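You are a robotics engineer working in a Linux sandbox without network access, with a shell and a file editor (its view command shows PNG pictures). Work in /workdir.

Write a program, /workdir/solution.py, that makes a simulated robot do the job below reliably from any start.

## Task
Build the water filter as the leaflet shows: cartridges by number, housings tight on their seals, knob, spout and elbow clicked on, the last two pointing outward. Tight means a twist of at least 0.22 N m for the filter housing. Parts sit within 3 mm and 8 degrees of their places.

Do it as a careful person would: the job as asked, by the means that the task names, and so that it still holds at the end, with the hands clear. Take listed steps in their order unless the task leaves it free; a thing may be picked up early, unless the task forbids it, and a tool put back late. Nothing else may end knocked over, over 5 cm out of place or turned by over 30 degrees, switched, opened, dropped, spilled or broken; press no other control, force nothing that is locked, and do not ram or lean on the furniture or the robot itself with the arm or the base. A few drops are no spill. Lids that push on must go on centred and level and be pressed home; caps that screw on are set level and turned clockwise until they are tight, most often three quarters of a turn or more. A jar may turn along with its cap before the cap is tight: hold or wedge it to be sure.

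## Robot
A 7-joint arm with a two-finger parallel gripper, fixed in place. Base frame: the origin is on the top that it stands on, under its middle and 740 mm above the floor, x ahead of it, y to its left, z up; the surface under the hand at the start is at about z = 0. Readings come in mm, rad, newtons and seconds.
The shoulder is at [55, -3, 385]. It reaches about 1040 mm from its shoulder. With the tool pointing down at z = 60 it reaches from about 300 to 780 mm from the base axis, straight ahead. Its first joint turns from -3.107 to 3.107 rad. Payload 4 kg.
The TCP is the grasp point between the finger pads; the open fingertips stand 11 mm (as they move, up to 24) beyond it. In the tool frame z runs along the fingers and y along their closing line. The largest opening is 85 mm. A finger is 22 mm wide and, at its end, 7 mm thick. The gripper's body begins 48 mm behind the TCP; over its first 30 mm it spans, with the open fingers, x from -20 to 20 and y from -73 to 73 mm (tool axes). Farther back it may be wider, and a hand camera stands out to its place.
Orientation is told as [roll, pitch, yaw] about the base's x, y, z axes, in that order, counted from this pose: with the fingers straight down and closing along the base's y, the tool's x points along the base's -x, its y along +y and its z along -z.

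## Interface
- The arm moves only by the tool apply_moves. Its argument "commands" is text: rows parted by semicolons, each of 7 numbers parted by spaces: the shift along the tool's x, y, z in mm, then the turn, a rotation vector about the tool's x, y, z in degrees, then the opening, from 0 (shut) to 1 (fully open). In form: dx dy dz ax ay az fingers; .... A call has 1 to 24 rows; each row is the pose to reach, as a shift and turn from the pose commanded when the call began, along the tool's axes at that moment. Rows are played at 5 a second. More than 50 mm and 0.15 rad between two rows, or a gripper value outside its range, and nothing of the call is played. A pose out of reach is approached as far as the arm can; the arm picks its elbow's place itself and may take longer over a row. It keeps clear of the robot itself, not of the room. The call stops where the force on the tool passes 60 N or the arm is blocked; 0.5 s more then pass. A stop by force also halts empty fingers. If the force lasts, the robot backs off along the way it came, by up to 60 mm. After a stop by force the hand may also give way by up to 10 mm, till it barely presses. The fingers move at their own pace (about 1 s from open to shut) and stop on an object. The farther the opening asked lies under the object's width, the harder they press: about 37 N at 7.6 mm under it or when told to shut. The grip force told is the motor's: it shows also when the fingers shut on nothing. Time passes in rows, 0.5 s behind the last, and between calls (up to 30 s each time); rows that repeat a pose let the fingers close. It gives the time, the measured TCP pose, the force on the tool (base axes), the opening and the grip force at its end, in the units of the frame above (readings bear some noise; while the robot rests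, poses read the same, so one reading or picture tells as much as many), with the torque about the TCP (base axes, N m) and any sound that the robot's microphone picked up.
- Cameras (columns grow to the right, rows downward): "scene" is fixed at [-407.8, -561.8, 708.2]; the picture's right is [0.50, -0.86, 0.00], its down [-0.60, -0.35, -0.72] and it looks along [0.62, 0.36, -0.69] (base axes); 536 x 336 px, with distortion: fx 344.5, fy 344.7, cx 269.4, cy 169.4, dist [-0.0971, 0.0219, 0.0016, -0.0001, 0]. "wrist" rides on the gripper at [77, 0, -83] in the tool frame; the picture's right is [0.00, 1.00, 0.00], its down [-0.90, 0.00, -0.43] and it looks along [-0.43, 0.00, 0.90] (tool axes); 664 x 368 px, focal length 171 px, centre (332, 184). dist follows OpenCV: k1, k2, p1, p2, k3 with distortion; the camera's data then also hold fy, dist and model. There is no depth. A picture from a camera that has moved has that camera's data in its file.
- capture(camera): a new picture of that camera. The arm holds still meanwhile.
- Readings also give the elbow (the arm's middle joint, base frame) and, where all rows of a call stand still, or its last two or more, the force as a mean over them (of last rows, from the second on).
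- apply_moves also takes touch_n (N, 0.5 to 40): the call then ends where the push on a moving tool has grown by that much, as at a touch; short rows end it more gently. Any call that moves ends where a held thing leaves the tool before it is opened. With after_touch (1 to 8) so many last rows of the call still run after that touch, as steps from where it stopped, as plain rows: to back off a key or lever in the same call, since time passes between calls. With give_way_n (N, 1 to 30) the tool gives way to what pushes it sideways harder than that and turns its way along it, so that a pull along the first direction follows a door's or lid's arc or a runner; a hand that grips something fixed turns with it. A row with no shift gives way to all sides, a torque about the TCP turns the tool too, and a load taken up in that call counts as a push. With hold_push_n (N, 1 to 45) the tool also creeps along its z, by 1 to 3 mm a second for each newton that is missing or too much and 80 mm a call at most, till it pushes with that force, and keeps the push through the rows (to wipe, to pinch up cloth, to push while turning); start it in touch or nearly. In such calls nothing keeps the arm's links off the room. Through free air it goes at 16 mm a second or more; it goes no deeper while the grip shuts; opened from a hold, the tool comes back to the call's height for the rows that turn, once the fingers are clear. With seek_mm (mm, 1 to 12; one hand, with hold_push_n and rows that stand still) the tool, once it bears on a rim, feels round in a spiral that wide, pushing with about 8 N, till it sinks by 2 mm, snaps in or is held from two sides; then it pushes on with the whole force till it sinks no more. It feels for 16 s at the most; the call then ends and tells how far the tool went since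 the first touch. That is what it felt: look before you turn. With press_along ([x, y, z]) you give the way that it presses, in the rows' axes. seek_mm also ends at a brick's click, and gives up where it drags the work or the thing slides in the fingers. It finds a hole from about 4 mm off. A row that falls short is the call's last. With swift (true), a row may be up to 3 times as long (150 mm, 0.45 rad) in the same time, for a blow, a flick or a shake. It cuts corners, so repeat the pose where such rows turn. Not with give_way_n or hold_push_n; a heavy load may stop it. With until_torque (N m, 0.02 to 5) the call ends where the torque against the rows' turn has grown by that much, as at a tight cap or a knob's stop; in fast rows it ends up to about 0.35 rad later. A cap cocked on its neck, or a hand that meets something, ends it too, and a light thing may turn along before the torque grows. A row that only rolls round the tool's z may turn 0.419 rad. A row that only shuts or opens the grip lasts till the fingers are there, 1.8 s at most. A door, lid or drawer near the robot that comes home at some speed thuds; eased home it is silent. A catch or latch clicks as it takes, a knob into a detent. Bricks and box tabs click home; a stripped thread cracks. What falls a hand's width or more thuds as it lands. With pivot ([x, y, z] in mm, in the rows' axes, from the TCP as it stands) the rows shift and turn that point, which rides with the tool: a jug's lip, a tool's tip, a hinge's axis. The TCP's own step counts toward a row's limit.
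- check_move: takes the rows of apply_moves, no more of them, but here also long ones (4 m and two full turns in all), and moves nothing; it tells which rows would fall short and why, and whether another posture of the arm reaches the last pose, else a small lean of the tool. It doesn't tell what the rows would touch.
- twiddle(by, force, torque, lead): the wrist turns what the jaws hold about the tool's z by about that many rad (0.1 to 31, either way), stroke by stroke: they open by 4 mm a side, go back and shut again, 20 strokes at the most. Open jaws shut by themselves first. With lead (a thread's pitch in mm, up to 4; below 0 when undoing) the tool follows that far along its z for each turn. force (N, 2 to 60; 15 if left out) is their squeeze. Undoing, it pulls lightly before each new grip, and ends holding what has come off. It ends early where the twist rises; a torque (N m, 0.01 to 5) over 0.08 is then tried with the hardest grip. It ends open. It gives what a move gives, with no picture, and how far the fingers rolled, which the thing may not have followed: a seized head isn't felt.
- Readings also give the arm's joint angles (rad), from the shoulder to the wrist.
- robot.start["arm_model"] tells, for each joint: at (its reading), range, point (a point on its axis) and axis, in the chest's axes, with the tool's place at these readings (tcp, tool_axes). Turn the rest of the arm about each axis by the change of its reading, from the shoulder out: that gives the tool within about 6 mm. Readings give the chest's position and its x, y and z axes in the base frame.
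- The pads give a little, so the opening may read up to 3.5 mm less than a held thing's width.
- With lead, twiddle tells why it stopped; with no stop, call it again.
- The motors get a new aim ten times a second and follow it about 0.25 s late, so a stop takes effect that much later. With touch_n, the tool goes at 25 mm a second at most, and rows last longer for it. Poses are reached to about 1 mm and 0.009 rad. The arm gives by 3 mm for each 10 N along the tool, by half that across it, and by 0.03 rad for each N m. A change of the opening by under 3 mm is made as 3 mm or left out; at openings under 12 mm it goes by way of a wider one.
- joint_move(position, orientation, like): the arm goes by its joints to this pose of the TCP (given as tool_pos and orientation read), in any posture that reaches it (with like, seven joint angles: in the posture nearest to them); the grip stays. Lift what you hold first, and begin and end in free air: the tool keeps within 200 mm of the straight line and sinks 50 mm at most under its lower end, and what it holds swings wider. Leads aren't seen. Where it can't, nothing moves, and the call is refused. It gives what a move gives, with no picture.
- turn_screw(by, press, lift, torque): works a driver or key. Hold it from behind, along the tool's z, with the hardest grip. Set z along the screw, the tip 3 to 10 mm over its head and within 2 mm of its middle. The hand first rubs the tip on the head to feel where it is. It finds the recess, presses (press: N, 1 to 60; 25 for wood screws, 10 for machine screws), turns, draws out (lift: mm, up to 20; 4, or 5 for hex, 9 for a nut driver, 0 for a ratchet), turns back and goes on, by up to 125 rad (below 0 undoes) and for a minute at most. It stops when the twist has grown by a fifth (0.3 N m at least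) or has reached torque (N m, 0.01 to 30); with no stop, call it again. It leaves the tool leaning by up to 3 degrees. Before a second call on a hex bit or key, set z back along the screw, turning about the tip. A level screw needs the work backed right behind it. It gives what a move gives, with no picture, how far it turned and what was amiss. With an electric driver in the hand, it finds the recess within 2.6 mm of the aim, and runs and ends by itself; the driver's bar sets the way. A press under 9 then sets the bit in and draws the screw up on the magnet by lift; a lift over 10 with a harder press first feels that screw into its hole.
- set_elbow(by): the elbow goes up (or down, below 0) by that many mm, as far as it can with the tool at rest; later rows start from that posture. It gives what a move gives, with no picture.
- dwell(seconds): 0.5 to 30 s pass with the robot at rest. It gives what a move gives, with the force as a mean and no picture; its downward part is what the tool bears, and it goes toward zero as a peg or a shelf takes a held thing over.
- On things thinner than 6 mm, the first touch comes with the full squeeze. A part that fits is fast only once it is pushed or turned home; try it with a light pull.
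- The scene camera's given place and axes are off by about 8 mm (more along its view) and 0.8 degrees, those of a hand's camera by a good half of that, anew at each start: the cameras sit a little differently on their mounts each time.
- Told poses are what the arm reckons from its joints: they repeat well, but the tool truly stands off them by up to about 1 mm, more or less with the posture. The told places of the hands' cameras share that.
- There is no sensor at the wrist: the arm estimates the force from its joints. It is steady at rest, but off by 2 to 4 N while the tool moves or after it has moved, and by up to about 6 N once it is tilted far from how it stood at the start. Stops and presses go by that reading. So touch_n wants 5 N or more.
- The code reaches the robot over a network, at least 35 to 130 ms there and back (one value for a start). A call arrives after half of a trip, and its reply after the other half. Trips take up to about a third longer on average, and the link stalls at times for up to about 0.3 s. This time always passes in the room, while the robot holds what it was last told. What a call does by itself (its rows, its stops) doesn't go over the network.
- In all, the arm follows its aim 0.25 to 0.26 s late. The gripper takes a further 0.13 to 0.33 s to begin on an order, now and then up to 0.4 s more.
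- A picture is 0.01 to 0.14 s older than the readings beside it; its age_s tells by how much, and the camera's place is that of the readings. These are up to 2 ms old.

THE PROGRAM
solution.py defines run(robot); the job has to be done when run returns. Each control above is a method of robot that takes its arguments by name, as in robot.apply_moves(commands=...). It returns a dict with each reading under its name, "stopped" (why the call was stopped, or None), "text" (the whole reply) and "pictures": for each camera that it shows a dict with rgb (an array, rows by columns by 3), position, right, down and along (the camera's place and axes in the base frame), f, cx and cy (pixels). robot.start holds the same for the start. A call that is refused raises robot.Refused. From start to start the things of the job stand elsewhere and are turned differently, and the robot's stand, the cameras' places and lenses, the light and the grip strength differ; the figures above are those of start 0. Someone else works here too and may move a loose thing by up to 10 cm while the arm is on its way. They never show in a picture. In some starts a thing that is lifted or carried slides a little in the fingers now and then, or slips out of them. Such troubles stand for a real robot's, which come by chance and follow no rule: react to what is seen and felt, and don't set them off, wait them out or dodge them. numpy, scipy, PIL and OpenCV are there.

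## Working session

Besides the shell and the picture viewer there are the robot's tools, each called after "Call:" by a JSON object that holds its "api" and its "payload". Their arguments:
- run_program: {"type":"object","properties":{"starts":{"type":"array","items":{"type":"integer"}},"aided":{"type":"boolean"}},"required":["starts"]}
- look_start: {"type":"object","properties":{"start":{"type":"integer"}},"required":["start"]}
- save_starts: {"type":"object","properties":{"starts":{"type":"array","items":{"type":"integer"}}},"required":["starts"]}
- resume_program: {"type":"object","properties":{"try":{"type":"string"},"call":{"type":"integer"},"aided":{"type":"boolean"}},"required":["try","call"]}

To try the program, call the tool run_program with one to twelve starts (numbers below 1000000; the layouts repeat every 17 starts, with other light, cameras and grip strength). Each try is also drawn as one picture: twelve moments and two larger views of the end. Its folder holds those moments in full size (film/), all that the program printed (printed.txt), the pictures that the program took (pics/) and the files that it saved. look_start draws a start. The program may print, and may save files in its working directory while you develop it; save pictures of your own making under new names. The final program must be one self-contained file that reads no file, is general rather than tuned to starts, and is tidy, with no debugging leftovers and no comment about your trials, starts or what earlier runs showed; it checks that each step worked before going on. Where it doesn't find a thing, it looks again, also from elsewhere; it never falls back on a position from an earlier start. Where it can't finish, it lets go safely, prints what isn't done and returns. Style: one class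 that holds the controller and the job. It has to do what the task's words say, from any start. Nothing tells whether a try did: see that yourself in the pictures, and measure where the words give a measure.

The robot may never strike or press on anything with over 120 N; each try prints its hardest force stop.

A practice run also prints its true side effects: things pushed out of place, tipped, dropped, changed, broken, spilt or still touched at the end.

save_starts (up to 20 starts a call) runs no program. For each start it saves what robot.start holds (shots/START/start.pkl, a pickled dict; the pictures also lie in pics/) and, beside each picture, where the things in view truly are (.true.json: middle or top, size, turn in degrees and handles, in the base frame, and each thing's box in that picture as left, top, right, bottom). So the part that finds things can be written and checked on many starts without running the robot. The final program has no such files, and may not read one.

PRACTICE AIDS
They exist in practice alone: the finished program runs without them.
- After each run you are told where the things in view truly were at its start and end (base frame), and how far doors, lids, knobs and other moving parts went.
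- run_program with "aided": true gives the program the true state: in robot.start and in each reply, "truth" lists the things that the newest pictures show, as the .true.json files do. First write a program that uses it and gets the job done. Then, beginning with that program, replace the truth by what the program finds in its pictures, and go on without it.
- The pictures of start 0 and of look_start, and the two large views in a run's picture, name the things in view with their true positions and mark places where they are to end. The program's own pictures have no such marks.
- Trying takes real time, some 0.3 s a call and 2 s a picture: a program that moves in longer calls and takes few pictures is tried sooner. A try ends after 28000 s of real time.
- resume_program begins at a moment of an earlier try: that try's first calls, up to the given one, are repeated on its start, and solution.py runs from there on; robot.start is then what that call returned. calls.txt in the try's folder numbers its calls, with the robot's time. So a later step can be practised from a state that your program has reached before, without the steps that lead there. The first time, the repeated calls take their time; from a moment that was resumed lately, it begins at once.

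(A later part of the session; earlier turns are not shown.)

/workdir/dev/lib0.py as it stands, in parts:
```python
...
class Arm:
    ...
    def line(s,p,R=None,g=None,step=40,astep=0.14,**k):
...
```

Call:
{"api": "run_program", "payload": {"starts": [1], "aided": true}}

```text
start 1: the program ran to its end; ended at 302 s after 131 calls; force stops 0; side effects: none; picture: runs/003_start1/film.png
truly, at the start (base frame, mm): water filter base middle [436.0, -77.0, 34.0], turned -49.0 degrees; housing seal middle [473.0, 58.0, 19.0], turned -46.0 degrees; sediment cartridge middle [328.0, 183.0, 50.0], turned -75.0 degrees; housing seal middle [535.0, -7.0, 19.0], turned -46.0 degrees; carbon cartridge middle [238.0, 28.0, 50.0], turned 37.0 degrees; housing seal middle [598.0, -72.0, 19.0], turned -46.0 degrees; mineral cartridge middle [402.0, 153.0, 50.0], turned 132.0 degrees; filter housing middle [441.0, -307.0, 58.0], turned -142.0 degrees; filter housing middle [653.0, -259.0, 58.0], turned -44.0 degrees; filter housing middle [742.0, -153.0, 58.0], turned -17.0 degrees; gooseneck spout middle [529.0, -436.0, 65.0], turned -152.0 degrees; inlet elbow middle [154.0, 224.0, 18.0], turned 155.0 degrees; flow knob middle [371.0, 231.0, 13.0], turned -34.0 degrees; seal rest middle [535.0, -7.0, 8.0], turned -46.0 degrees; leaflet middle [667.0, 147.0, 133.0], turned -45.0 degrees
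truly, at the end (base frame, mm): water filter base middle [436.0, -77.0, 34.0], turned -49.0 degrees; housing seal middle [473.0, 58.0, 19.0], turned -46.0 degrees; sediment cartridge middle [328.0, 183.0, 50.0], turned -75.0 degrees; housing seal middle [535.0, -7.0, 19.0], turned -46.0 degrees; carbon cartridge middle [238.0, 28.0, 50.0], turned 37.0 degrees; housing seal middle [598.0, -72.0, 19.0], turned -46.0 degrees; mineral cartridge middle [402.0, 153.0, 50.0], turned 132.0 degrees; filter housing middle [441.0, -307.0, 58.0], turned -142.0 degrees; filter housing middle [653.0, -259.0, 58.0], turned -44.0 degrees; filter housing middle [742.0, -153.0, 58.0], turned -17.0 degrees; gooseneck spout middle [529.0, -436.0, 65.0], turned -152.0 degrees; inlet elbow middle [154.0, 224.0, 18.0], turned 155.0 degrees; flow knob middle [371.0, 231.0, 13.0], turned -34.0 degrees; seal rest middle [535.0, -7.0, 8.0], turned -46.0 degrees; new cartridge middle [39.0, 272.0, 41.0], turned -135.0 degrees; scrap tray middle [140.0, 355.0, 11.0], turned -45.0 degrees
0.712, -1.67]
[441.0, -307.7, 139.6] [-0.691, 0.756, -0.014, 1.693, 0.017, 0.691, 1.559]
[430.8, -305.6, 139.0] [-0.66, 0.742, 0.047, 1.73, -0.049, 0.668, -2.583]
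STOP/short time_s: 190.3
tool_pos: [89.6, 251.3, 115.7]
orientation: [0.002, 0.0, 2.744]
force: [0.0, 1.1, -0.9]
moment: [-0.18, 0.07, 0.02]
finger_gap: 85.1
finger_force: 0.0
joint angles: [1.375, 0.578, -0.096, 2.484, 0.546, 0.099, -2.398]
elbow: [110.0, 224.0, 737.8]
out of reach, approached as far as the arm can: row 4 (row 4: the arm would meet the robot's body; short by 8.0 mm and 0.0 rad)
joints allow a turn about the tool's z of: [2.618, -6.283]
chest position: [-0.0, 0.0, 384.8]
chest axes: [[1.0, 0.0, 0.0], [0.0, 1.0, 0.0], [0.0, 0.0, 1.0]]
[89.6, 251.3, 115.7] [1.375, 0.578, -0.096, 2.484, 0.546, 0.099, -2.398]
[154.1, 224.4, 71.0] [1.203, 0.752, 0.049, 2.529, 0.255, -0.143, 1.323]
[150.0, 263.2, 69.8] [1.227, 0.747, -0.012, 2.417, -0.333, -0.023, -2.37]
[329.5, 286.9, 119.8] [0.759, 0.675, -0.075, 2.032, 0.108, 0.443, -1.848]
[370.9, 231.3, 119.7] [0.501, 0.677, -0.19, 2.053, 0.284, 0.438, 1.3]
[387.4, 267.2, 120.0] [0.7, 0.703, 0.024, 1.941, -0.031, 0.496, -2.655]
STOP/short time_s: 268.9
tool_pos: [227.1, 96.9, 210.0]
orientation: [0.0, 0.003, 1.726]
force: [0.6, 1.2, -2.6]
moment: [-0.22, 0.12, -0.01]
finger_gap: 85.1
finger_force: 0.0
joint angles: [-0.349, 0.274, -1.026, 2.531, 0.492, 0.52, -2.512]
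elbow: [159.0, -45.1, 791.1]
out of reach, approached as far as the arm can: row 2 (row 2: joint 4 at its end (1 is at the shoulder); short by 21.0 mm and 0.0 rad)
joints allow a turn about the tool's z of: [0.873, -6.283]
chest position: [-0.0, 0.0, 384.8]
chest axes: [[1.0, 0.0, 0.0], [0.0, 1.0, 0.0], [0.0, 0.0, 1.0]]
[227.1, 96.9, 210.0] [-0.349, 0.274, -1.026, 2.531, 0.492, 0.52, -2.512]
STOP/short time_s: 284.1
tool_pos: [238.6, 28.5, 227.5]
orientation: [0.0, 0.002, -1.417]
force: [1.5, 0.9, -1.3]
moment: [-0.07, 0.17, -0.08]
finger_gap: 85.1
finger_force: 0.0
joint angles: [-0.808, 0.12, -1.016, 2.529, 0.192, 0.559, 1.358]
elbow: [84.9, -38.9, 802.9]
out of reach, approached as far as the arm can: row 1 (row 1: joint 4 at its end (1 is at the shoulder); short by 3.0 mm and 0.0 rad)
joints allow a turn about the tool's z of: [4.538, -3.316]
chest position: [-0.0, 0.0, 384.8]
chest axes: [[1.0, 0.0, 0.0], [0.0, 1.0, 0.0], [0.0, 0.0, 1.0]]
[238.6, 28.5, 227.5] [-0.808, 0.12, -1.016, 2.529, 0.192, 0.559, 1.358]
[270.0, 53.0, 189.5] [0.003, 0.267, -0.279, 2.517, 0.19, 0.374, -2.937]
```

Call:
{"api": "look_start", "payload": {"start": 8}}

```text
time_s: 0.0
tool_pos: [325.5, -328.8, 361.9]
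orientation: [0.0, 0.002, 0.0]
force: [0.0, 0.0, 0.0]
moment: [0.0, 0.0, 0.0]
finger_gap: 85.1
finger_force: 0.1
joint angles: [-0.813, 0.311, 0.108, 1.63, -0.035, 1.203, -2.213]
elbow: [145.0, -98.0, 785.1]
chest position: [0.0, 0.1, 384.9]
chest axes: [[1.0, 0.0004, 0.0], [-0.0004, 1.0, 0.0], [0.0, 0.0, 1.0]]
pictures: runs/004_start8/pics/000_scene.png, runs/004_start8/pics/000_wrist.png
```

```bash
cd /workdir; python3 -c "
import cv2,numpy as np,pickle
L=pickle.load(open('runs/003_start1/log.pkl','rb'))
print([(i,t) for i,(t,r) in enumerate(L)])
ims=[]
for i,(t,r) in enumerate(L):
    if 'wrist' in r['pictures']:
        a=r['pictures']['wrist']['rgb'][:,:,::-1].copy(); cv2.putText(a,str(i),(5,20),0,0.7,(0,255,255),2); ims.append(a)
ims+=[ims[0]*0]*9
for n in range(3):
    cv2.imwrite(f'v/m{n}.png',np.vstack([np.hstack(ims[n*9+r*3:n*9+r*3+3]) for r in range(3)]))
"
```

```text
[(0, 'base'), (1, 'base'), (2, 'base'), (3, 'base'), (4, 'basec'), (5, 'basec'), (6, 'basec'), (7, 'basec'), (8, 'basec'), (9, 'scene'), (10, 'seal'), (11, 'seal'), (12, 'gooseneck spout'), (13, 'gooseneck spout'), (14, 'gooseneck spout'), (15, 'filter housing'), (16, 'filter housing'), (17, 'filter housing'), (18, 'inlet elbow'), (19, 'inlet elbow'), (20, 'inlet elbow'), (21, 'flow knob'), (22, 'flow knob'), (23, 'flow knob'), (24, 'carbon cartridge'), (25, 'carbon cartridge'), (26, 'carbon cartridge')]
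```

View /workdir/v/m0.png

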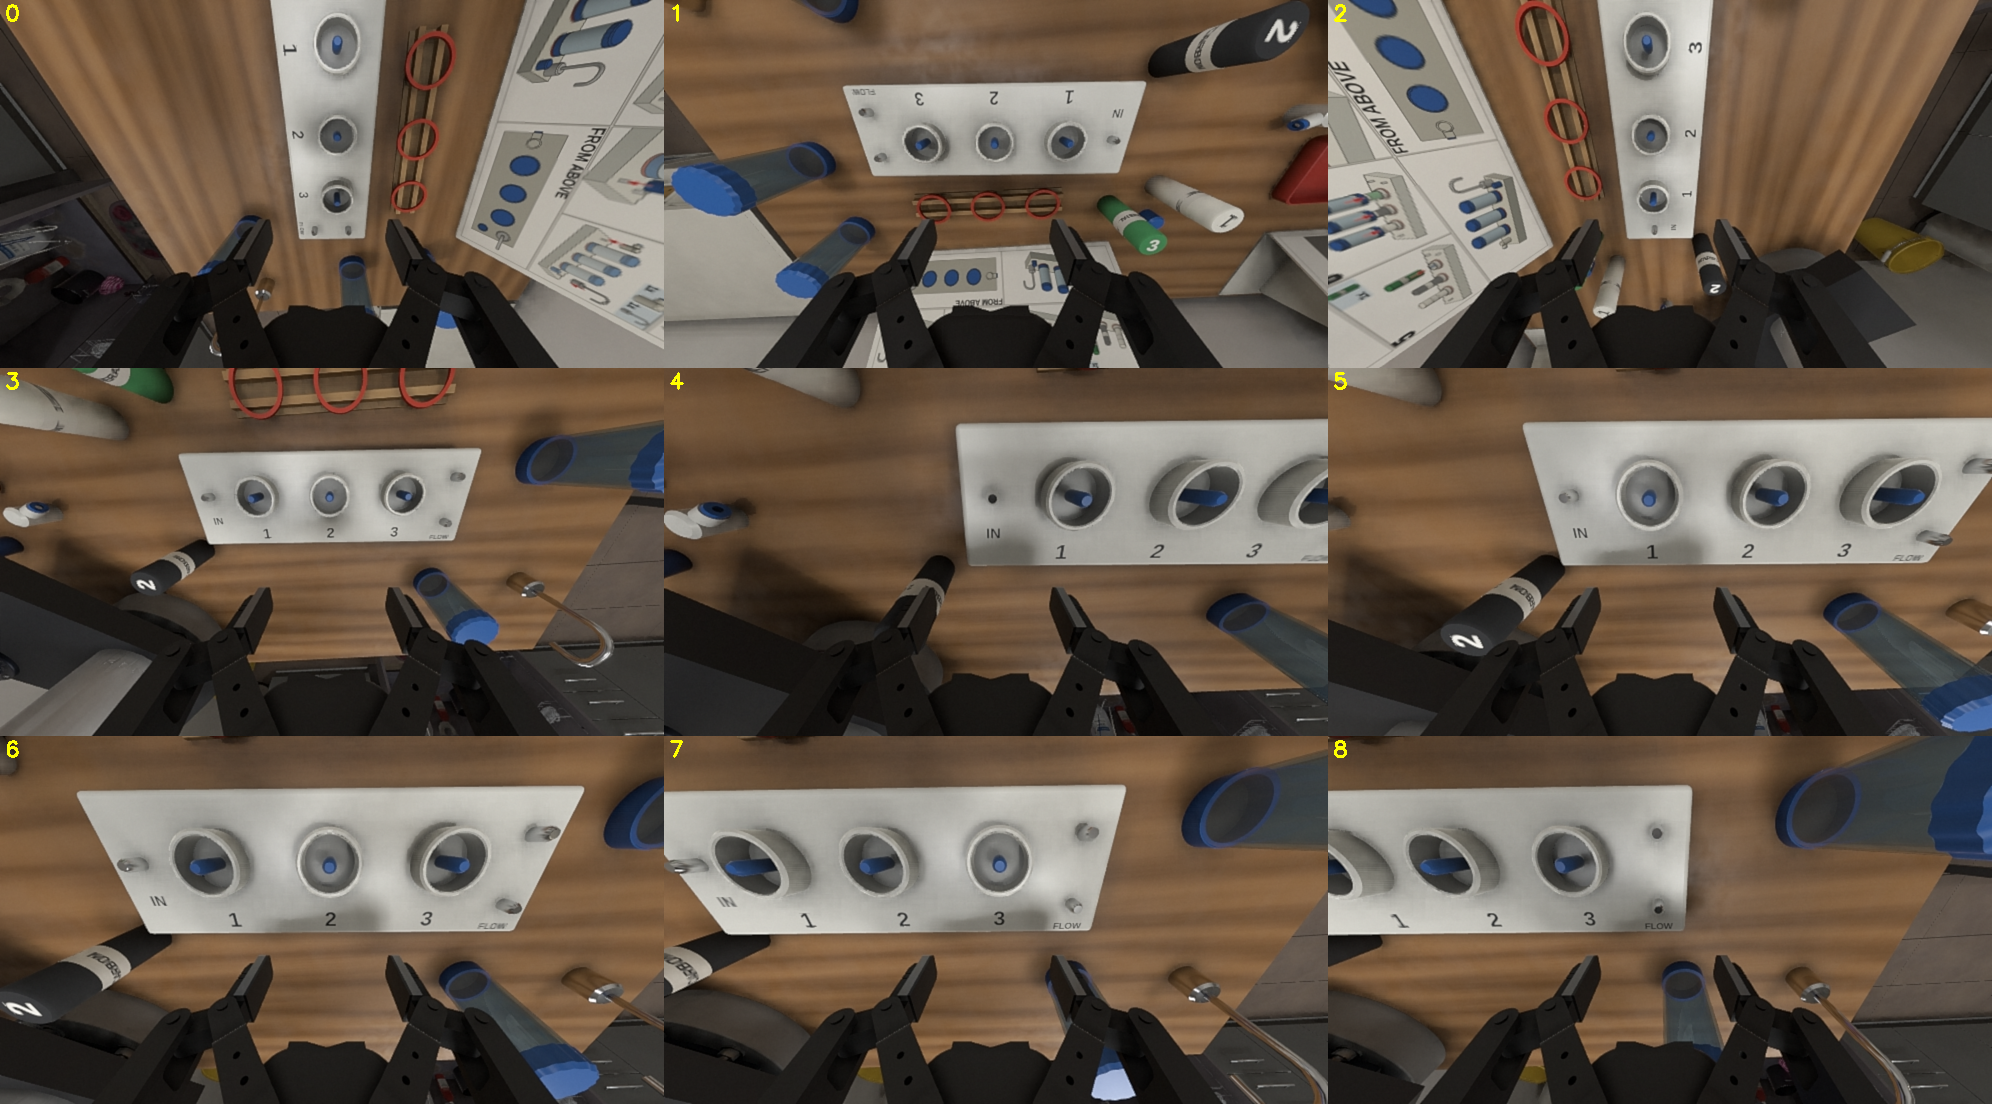

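View /workdir/v/m1.png

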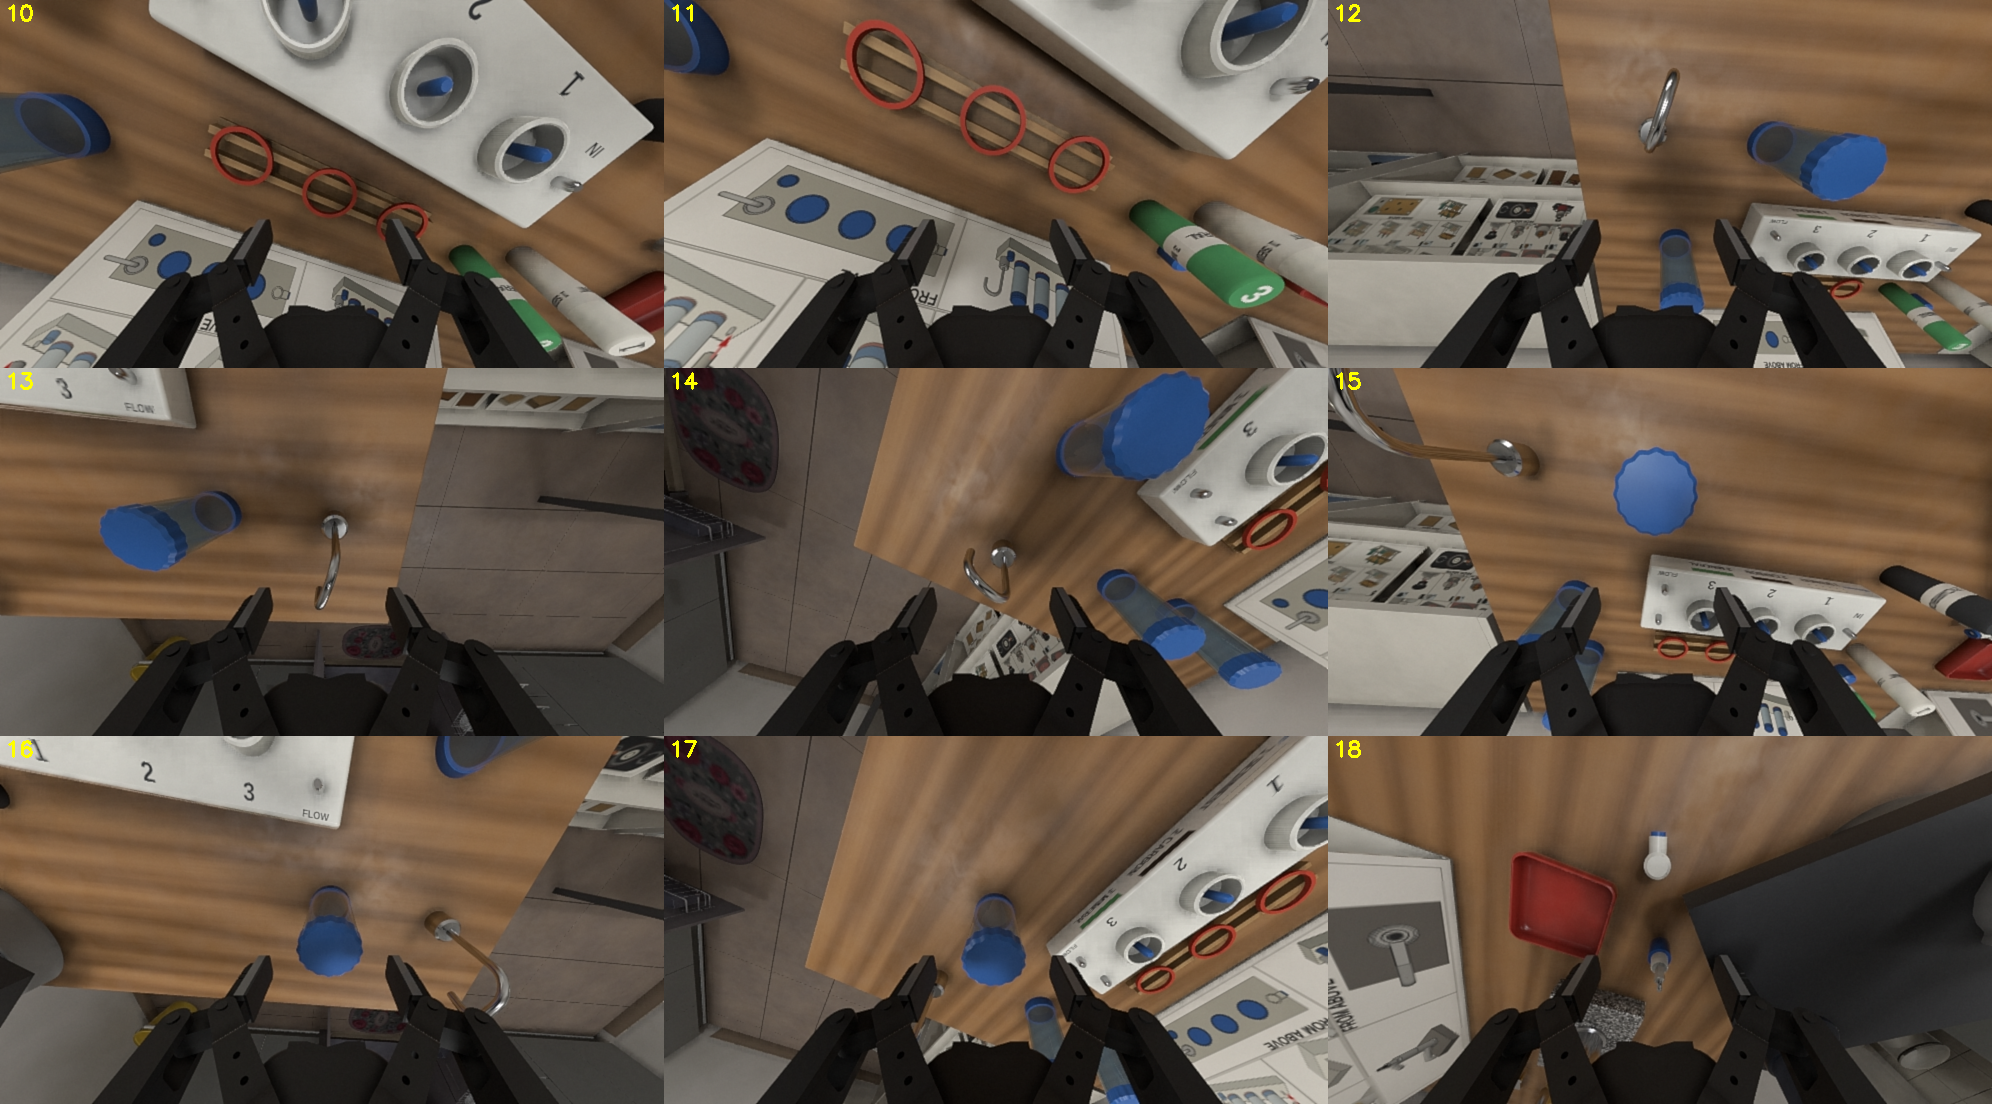

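View /workdir/v/m2.png

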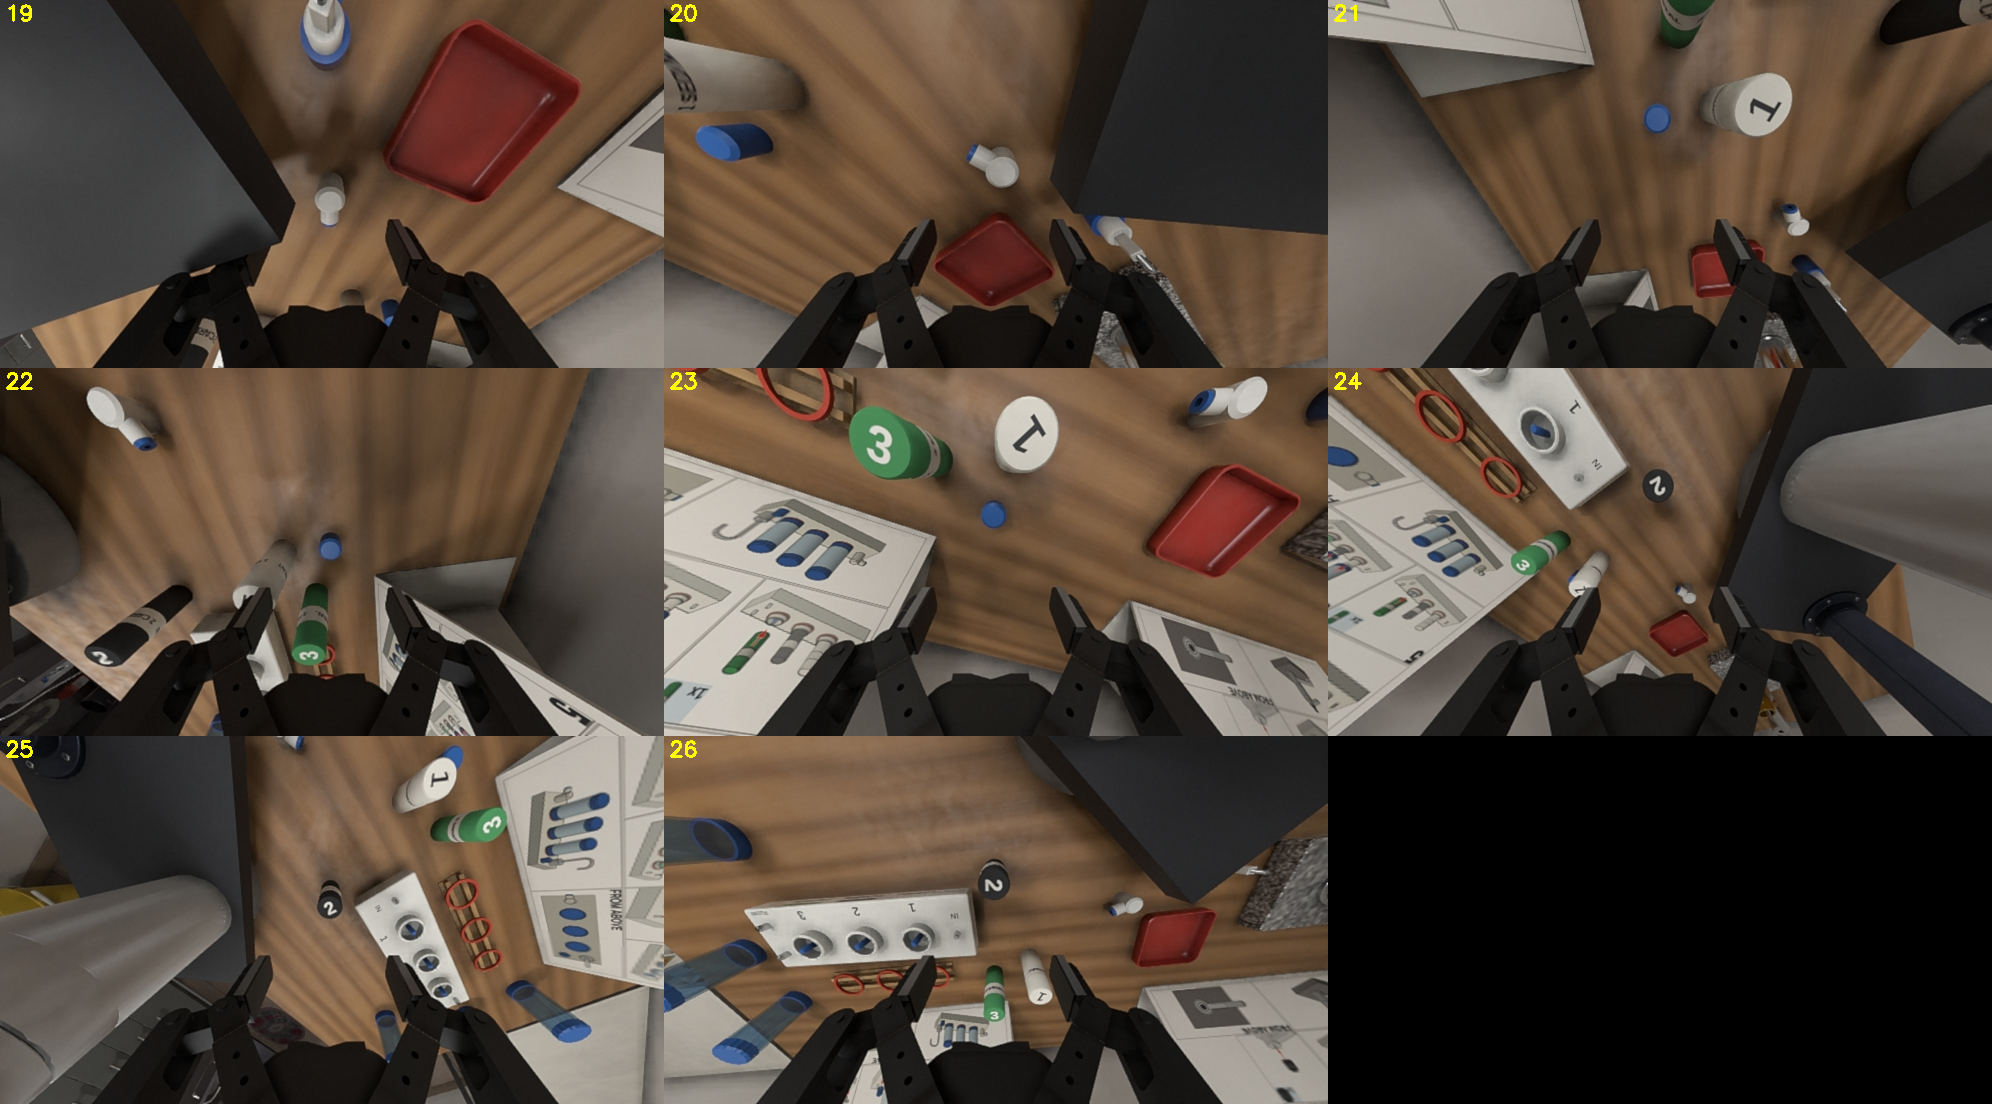

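```bash
cd /workdir; cat > vt.py <<'E'
import cv2,numpy as np,pickle
def camR(c): return np.array([c['right'],c['down'],c['along']],float)
def proj(c,P):
    P=np.asarray(P,float); q=(P-np.array(c['position']))@camR(c).T
    x=q[...,0]/q[...,2]; y=q[...,1]/q[...,2]
    if c.get('dist') is not None:
        k1,k2,p1,p2,k3=c['dist']; r2=x*x+y*y; s=1+k1*r2+k2*r2**2+k3*r2**3
        x,y=x*s+2*p1*x*y+p2*(r2+2*x*x),y*s+p1*(r2+2*y*y)+2*p2*x*y
    uv=np.stack([x*c['f']+c['cx'],y*c.get('fy',c['f'])+c['cy']],-1)
    uv[q[...,2]<1]=-1e4
    return uv
def ortho(c,z,ctr,w,h,res=1,yaw=0):
    u,v=np.meshgrid((np.arange(w)-w/2)*res,(h/2-np.arange(h))*res)
    P=np.stack([ctr[0]+u*np.cos(yaw)-v*np.sin(yaw),ctr[1]+u*np.sin(yaw)+v*np.cos(yaw),np.full_like(u,z)],-1)
    uv=(proj(c,P)-0.5).astype(np.float32)
    return cv2.remap(np.ascontiguousarray(c['rgb'][:,:,::-1]),uv[...,0],uv[...,1],cv2.INTER_CUBIC)
def grid(ims,n):
    ims=list(ims)
    while len(ims)%n: ims.append(ims[0]*0)
    return np.vstack([np.hstack(ims[i:i+n]) for i in range(0,len(ims),n)])
def ray(c,uv):
    d=np.array([(uv[0]-c['cx'])/c['f'],(uv[1]-c['cy'])/c['f'],1])@camR(c); return np.array(c['position']),d/np.linalg.norm(d)
def tri(obs):
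    A=0;b=0
    for c,uv in obs:
        o,d=ray(c,uv); M=np.eye(3)-np.outer(d,d); A=A+M;b=b+M@o
    return np.linalg.solve(A,b)
E
python3 -c "
from vt import *
L=pickle.load(open('runs/003_start1/log.pkl','rb'))
W=lambda i:L[i][1]['pictures']['wrist']
print(tri([(W(18),(1689-1328,905-736)),(W(19),(281,241)),(W(20),(1076-664,214)),(W(26),(1190-664,902-736))]))
print(tri([(W(18),(1683-1328,894-736)),(W(19),(295,202)),(W(20),(1050-664,178))]))
print(tri([(W(24),(1835-1328,612-368)),(W(25),(55,750-736))]))
ims=[]
for i in (8,7,13,6):
    s=pickle.load(open(f'shots/{i}/start.pkl','rb'))['pictures']['scene']
    u=proj(s,[[120,0,50]])[0].astype(int)
    a=cv2.getRectSubPix(s['rgb'][:,:,::-1].copy(),(220,150),(float(u[0]),float(u[1])))
    ims.append(cv2.resize(a,None,fx=4,fy=4,interpolation=cv2.INTER_CUBIC))
cv2.imwrite('v/a.png',grid(ims,2))
"
```

```text
[123.75162796 217.60045628  98.79870306]
[121.92169708 218.74459027  73.18676803]
[ 26.88180719 129.84214861 151.32171386]
```

View /workdir/v/a.png

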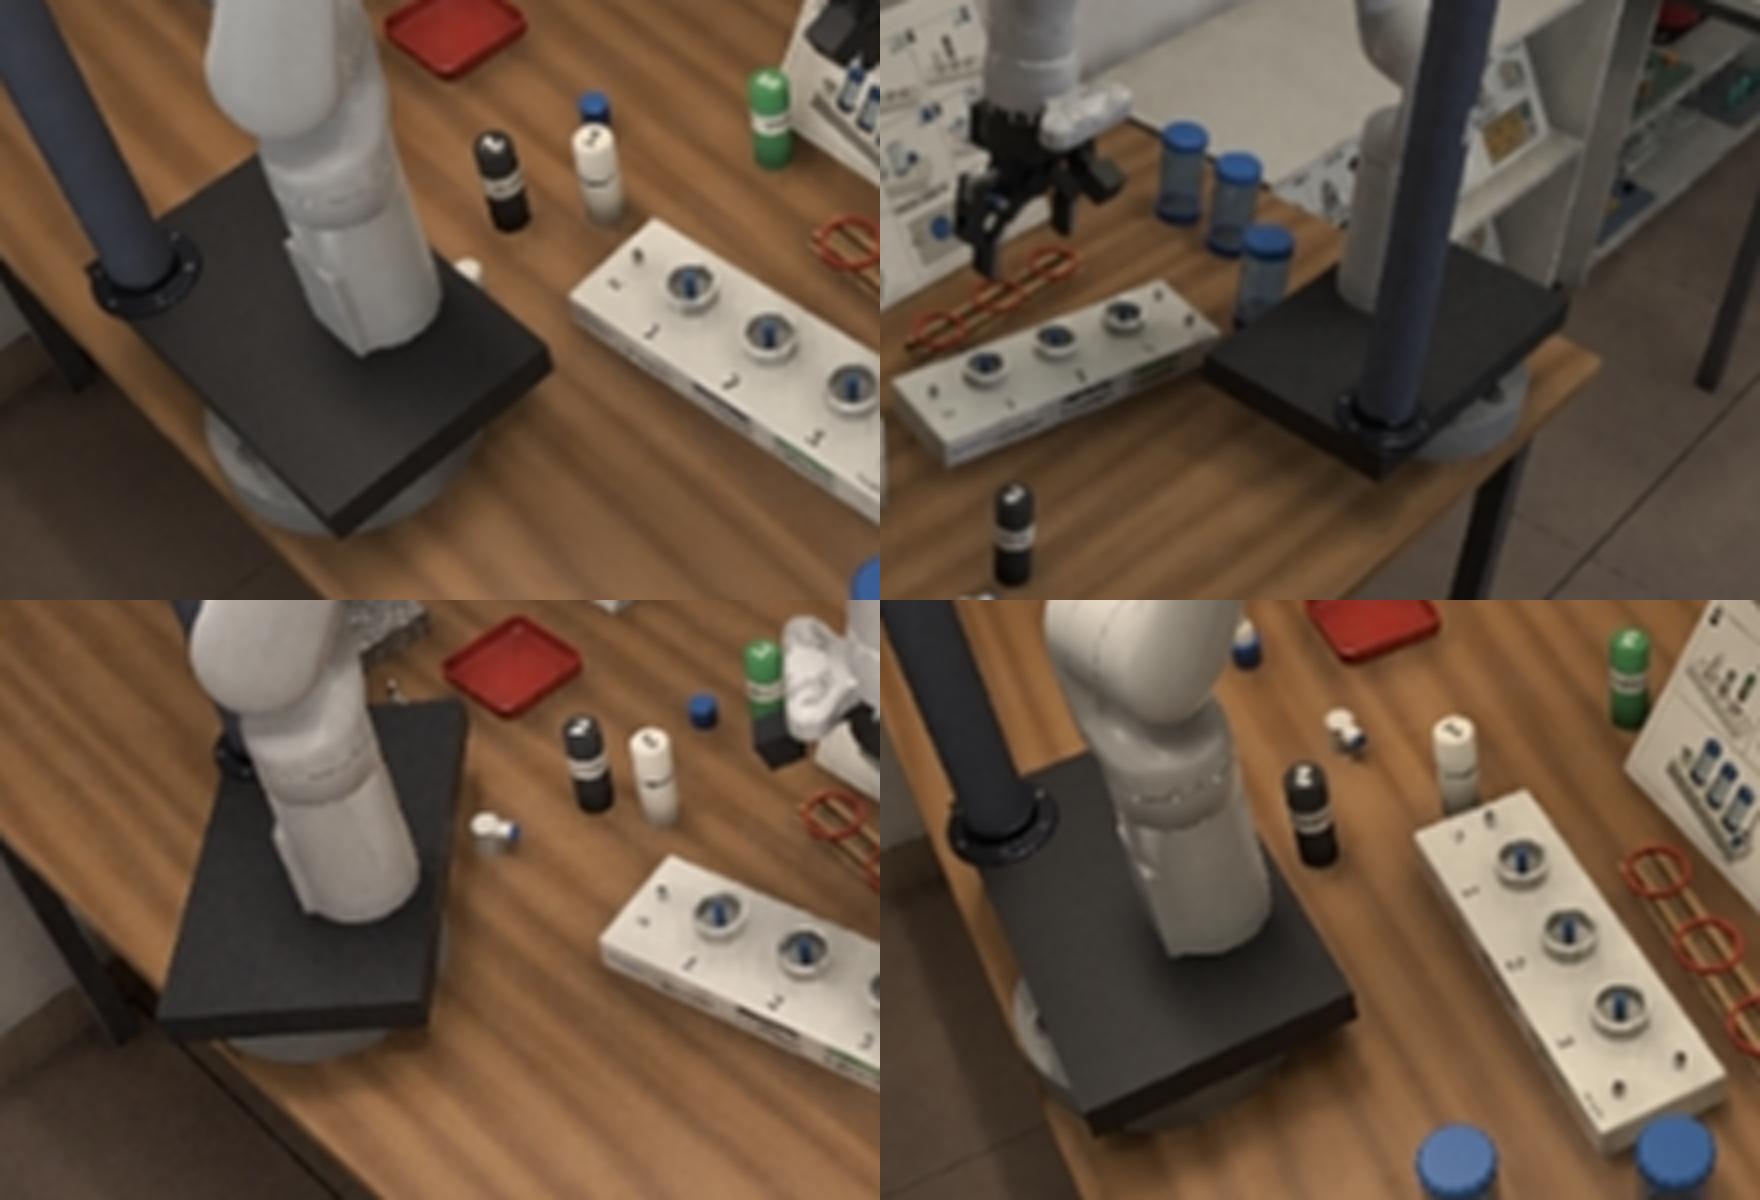

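View /workdir/runs/003_start1/film.png

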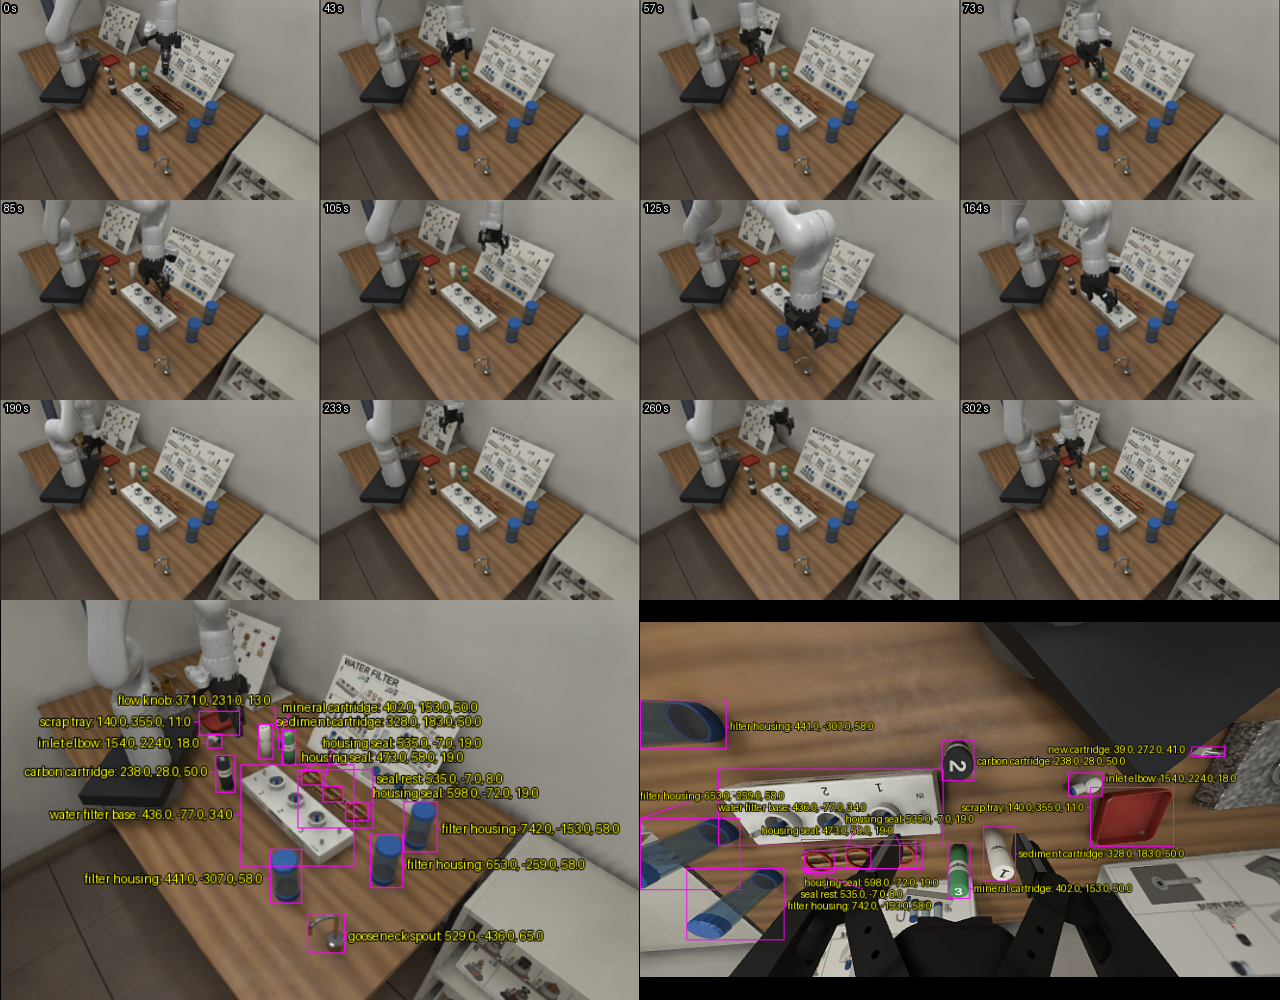

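```bash
cd /workdir; python3 -c "
from vt import *
L=pickle.load(open('runs/003_start1/log.pkl','rb'))
W=lambda i:L[i][1]['pictures']['wrist']
I=lambda i:W(i)['rgb'][:,:,::-1]
z=lambda a,k:cv2.resize(a,None,fx=k,fy=k,interpolation=cv2.INTER_CUBIC)
cv2.imwrite('v/a.png',np.vstack([z(I(6)[40:210,280:600],5),z(I(7)[40:210,0:320],5)]))
ims=[]
for i in range(17):
    s=pickle.load(open(f'shots/{i}/start.pkl','rb'))['pictures']['scene']
    if i in (0,3,7,8,9,12):
        a=ortho(s,100,(0,0),600,600)
        for k in range(0,600,50): cv2.line(a,(k,0),(k,600),(0,255,255) if k==300 else (0,120,0),1); cv2.line(a,(0,k),(600,k),(0,255,255) if k==300 else (0,120,0),1)
        ims.append(cv2.convertScaleAbs(a,alpha=1.6))
cv2.imwrite('v/b.png',grid(ims,3))
"
```

```text
(no output)
```

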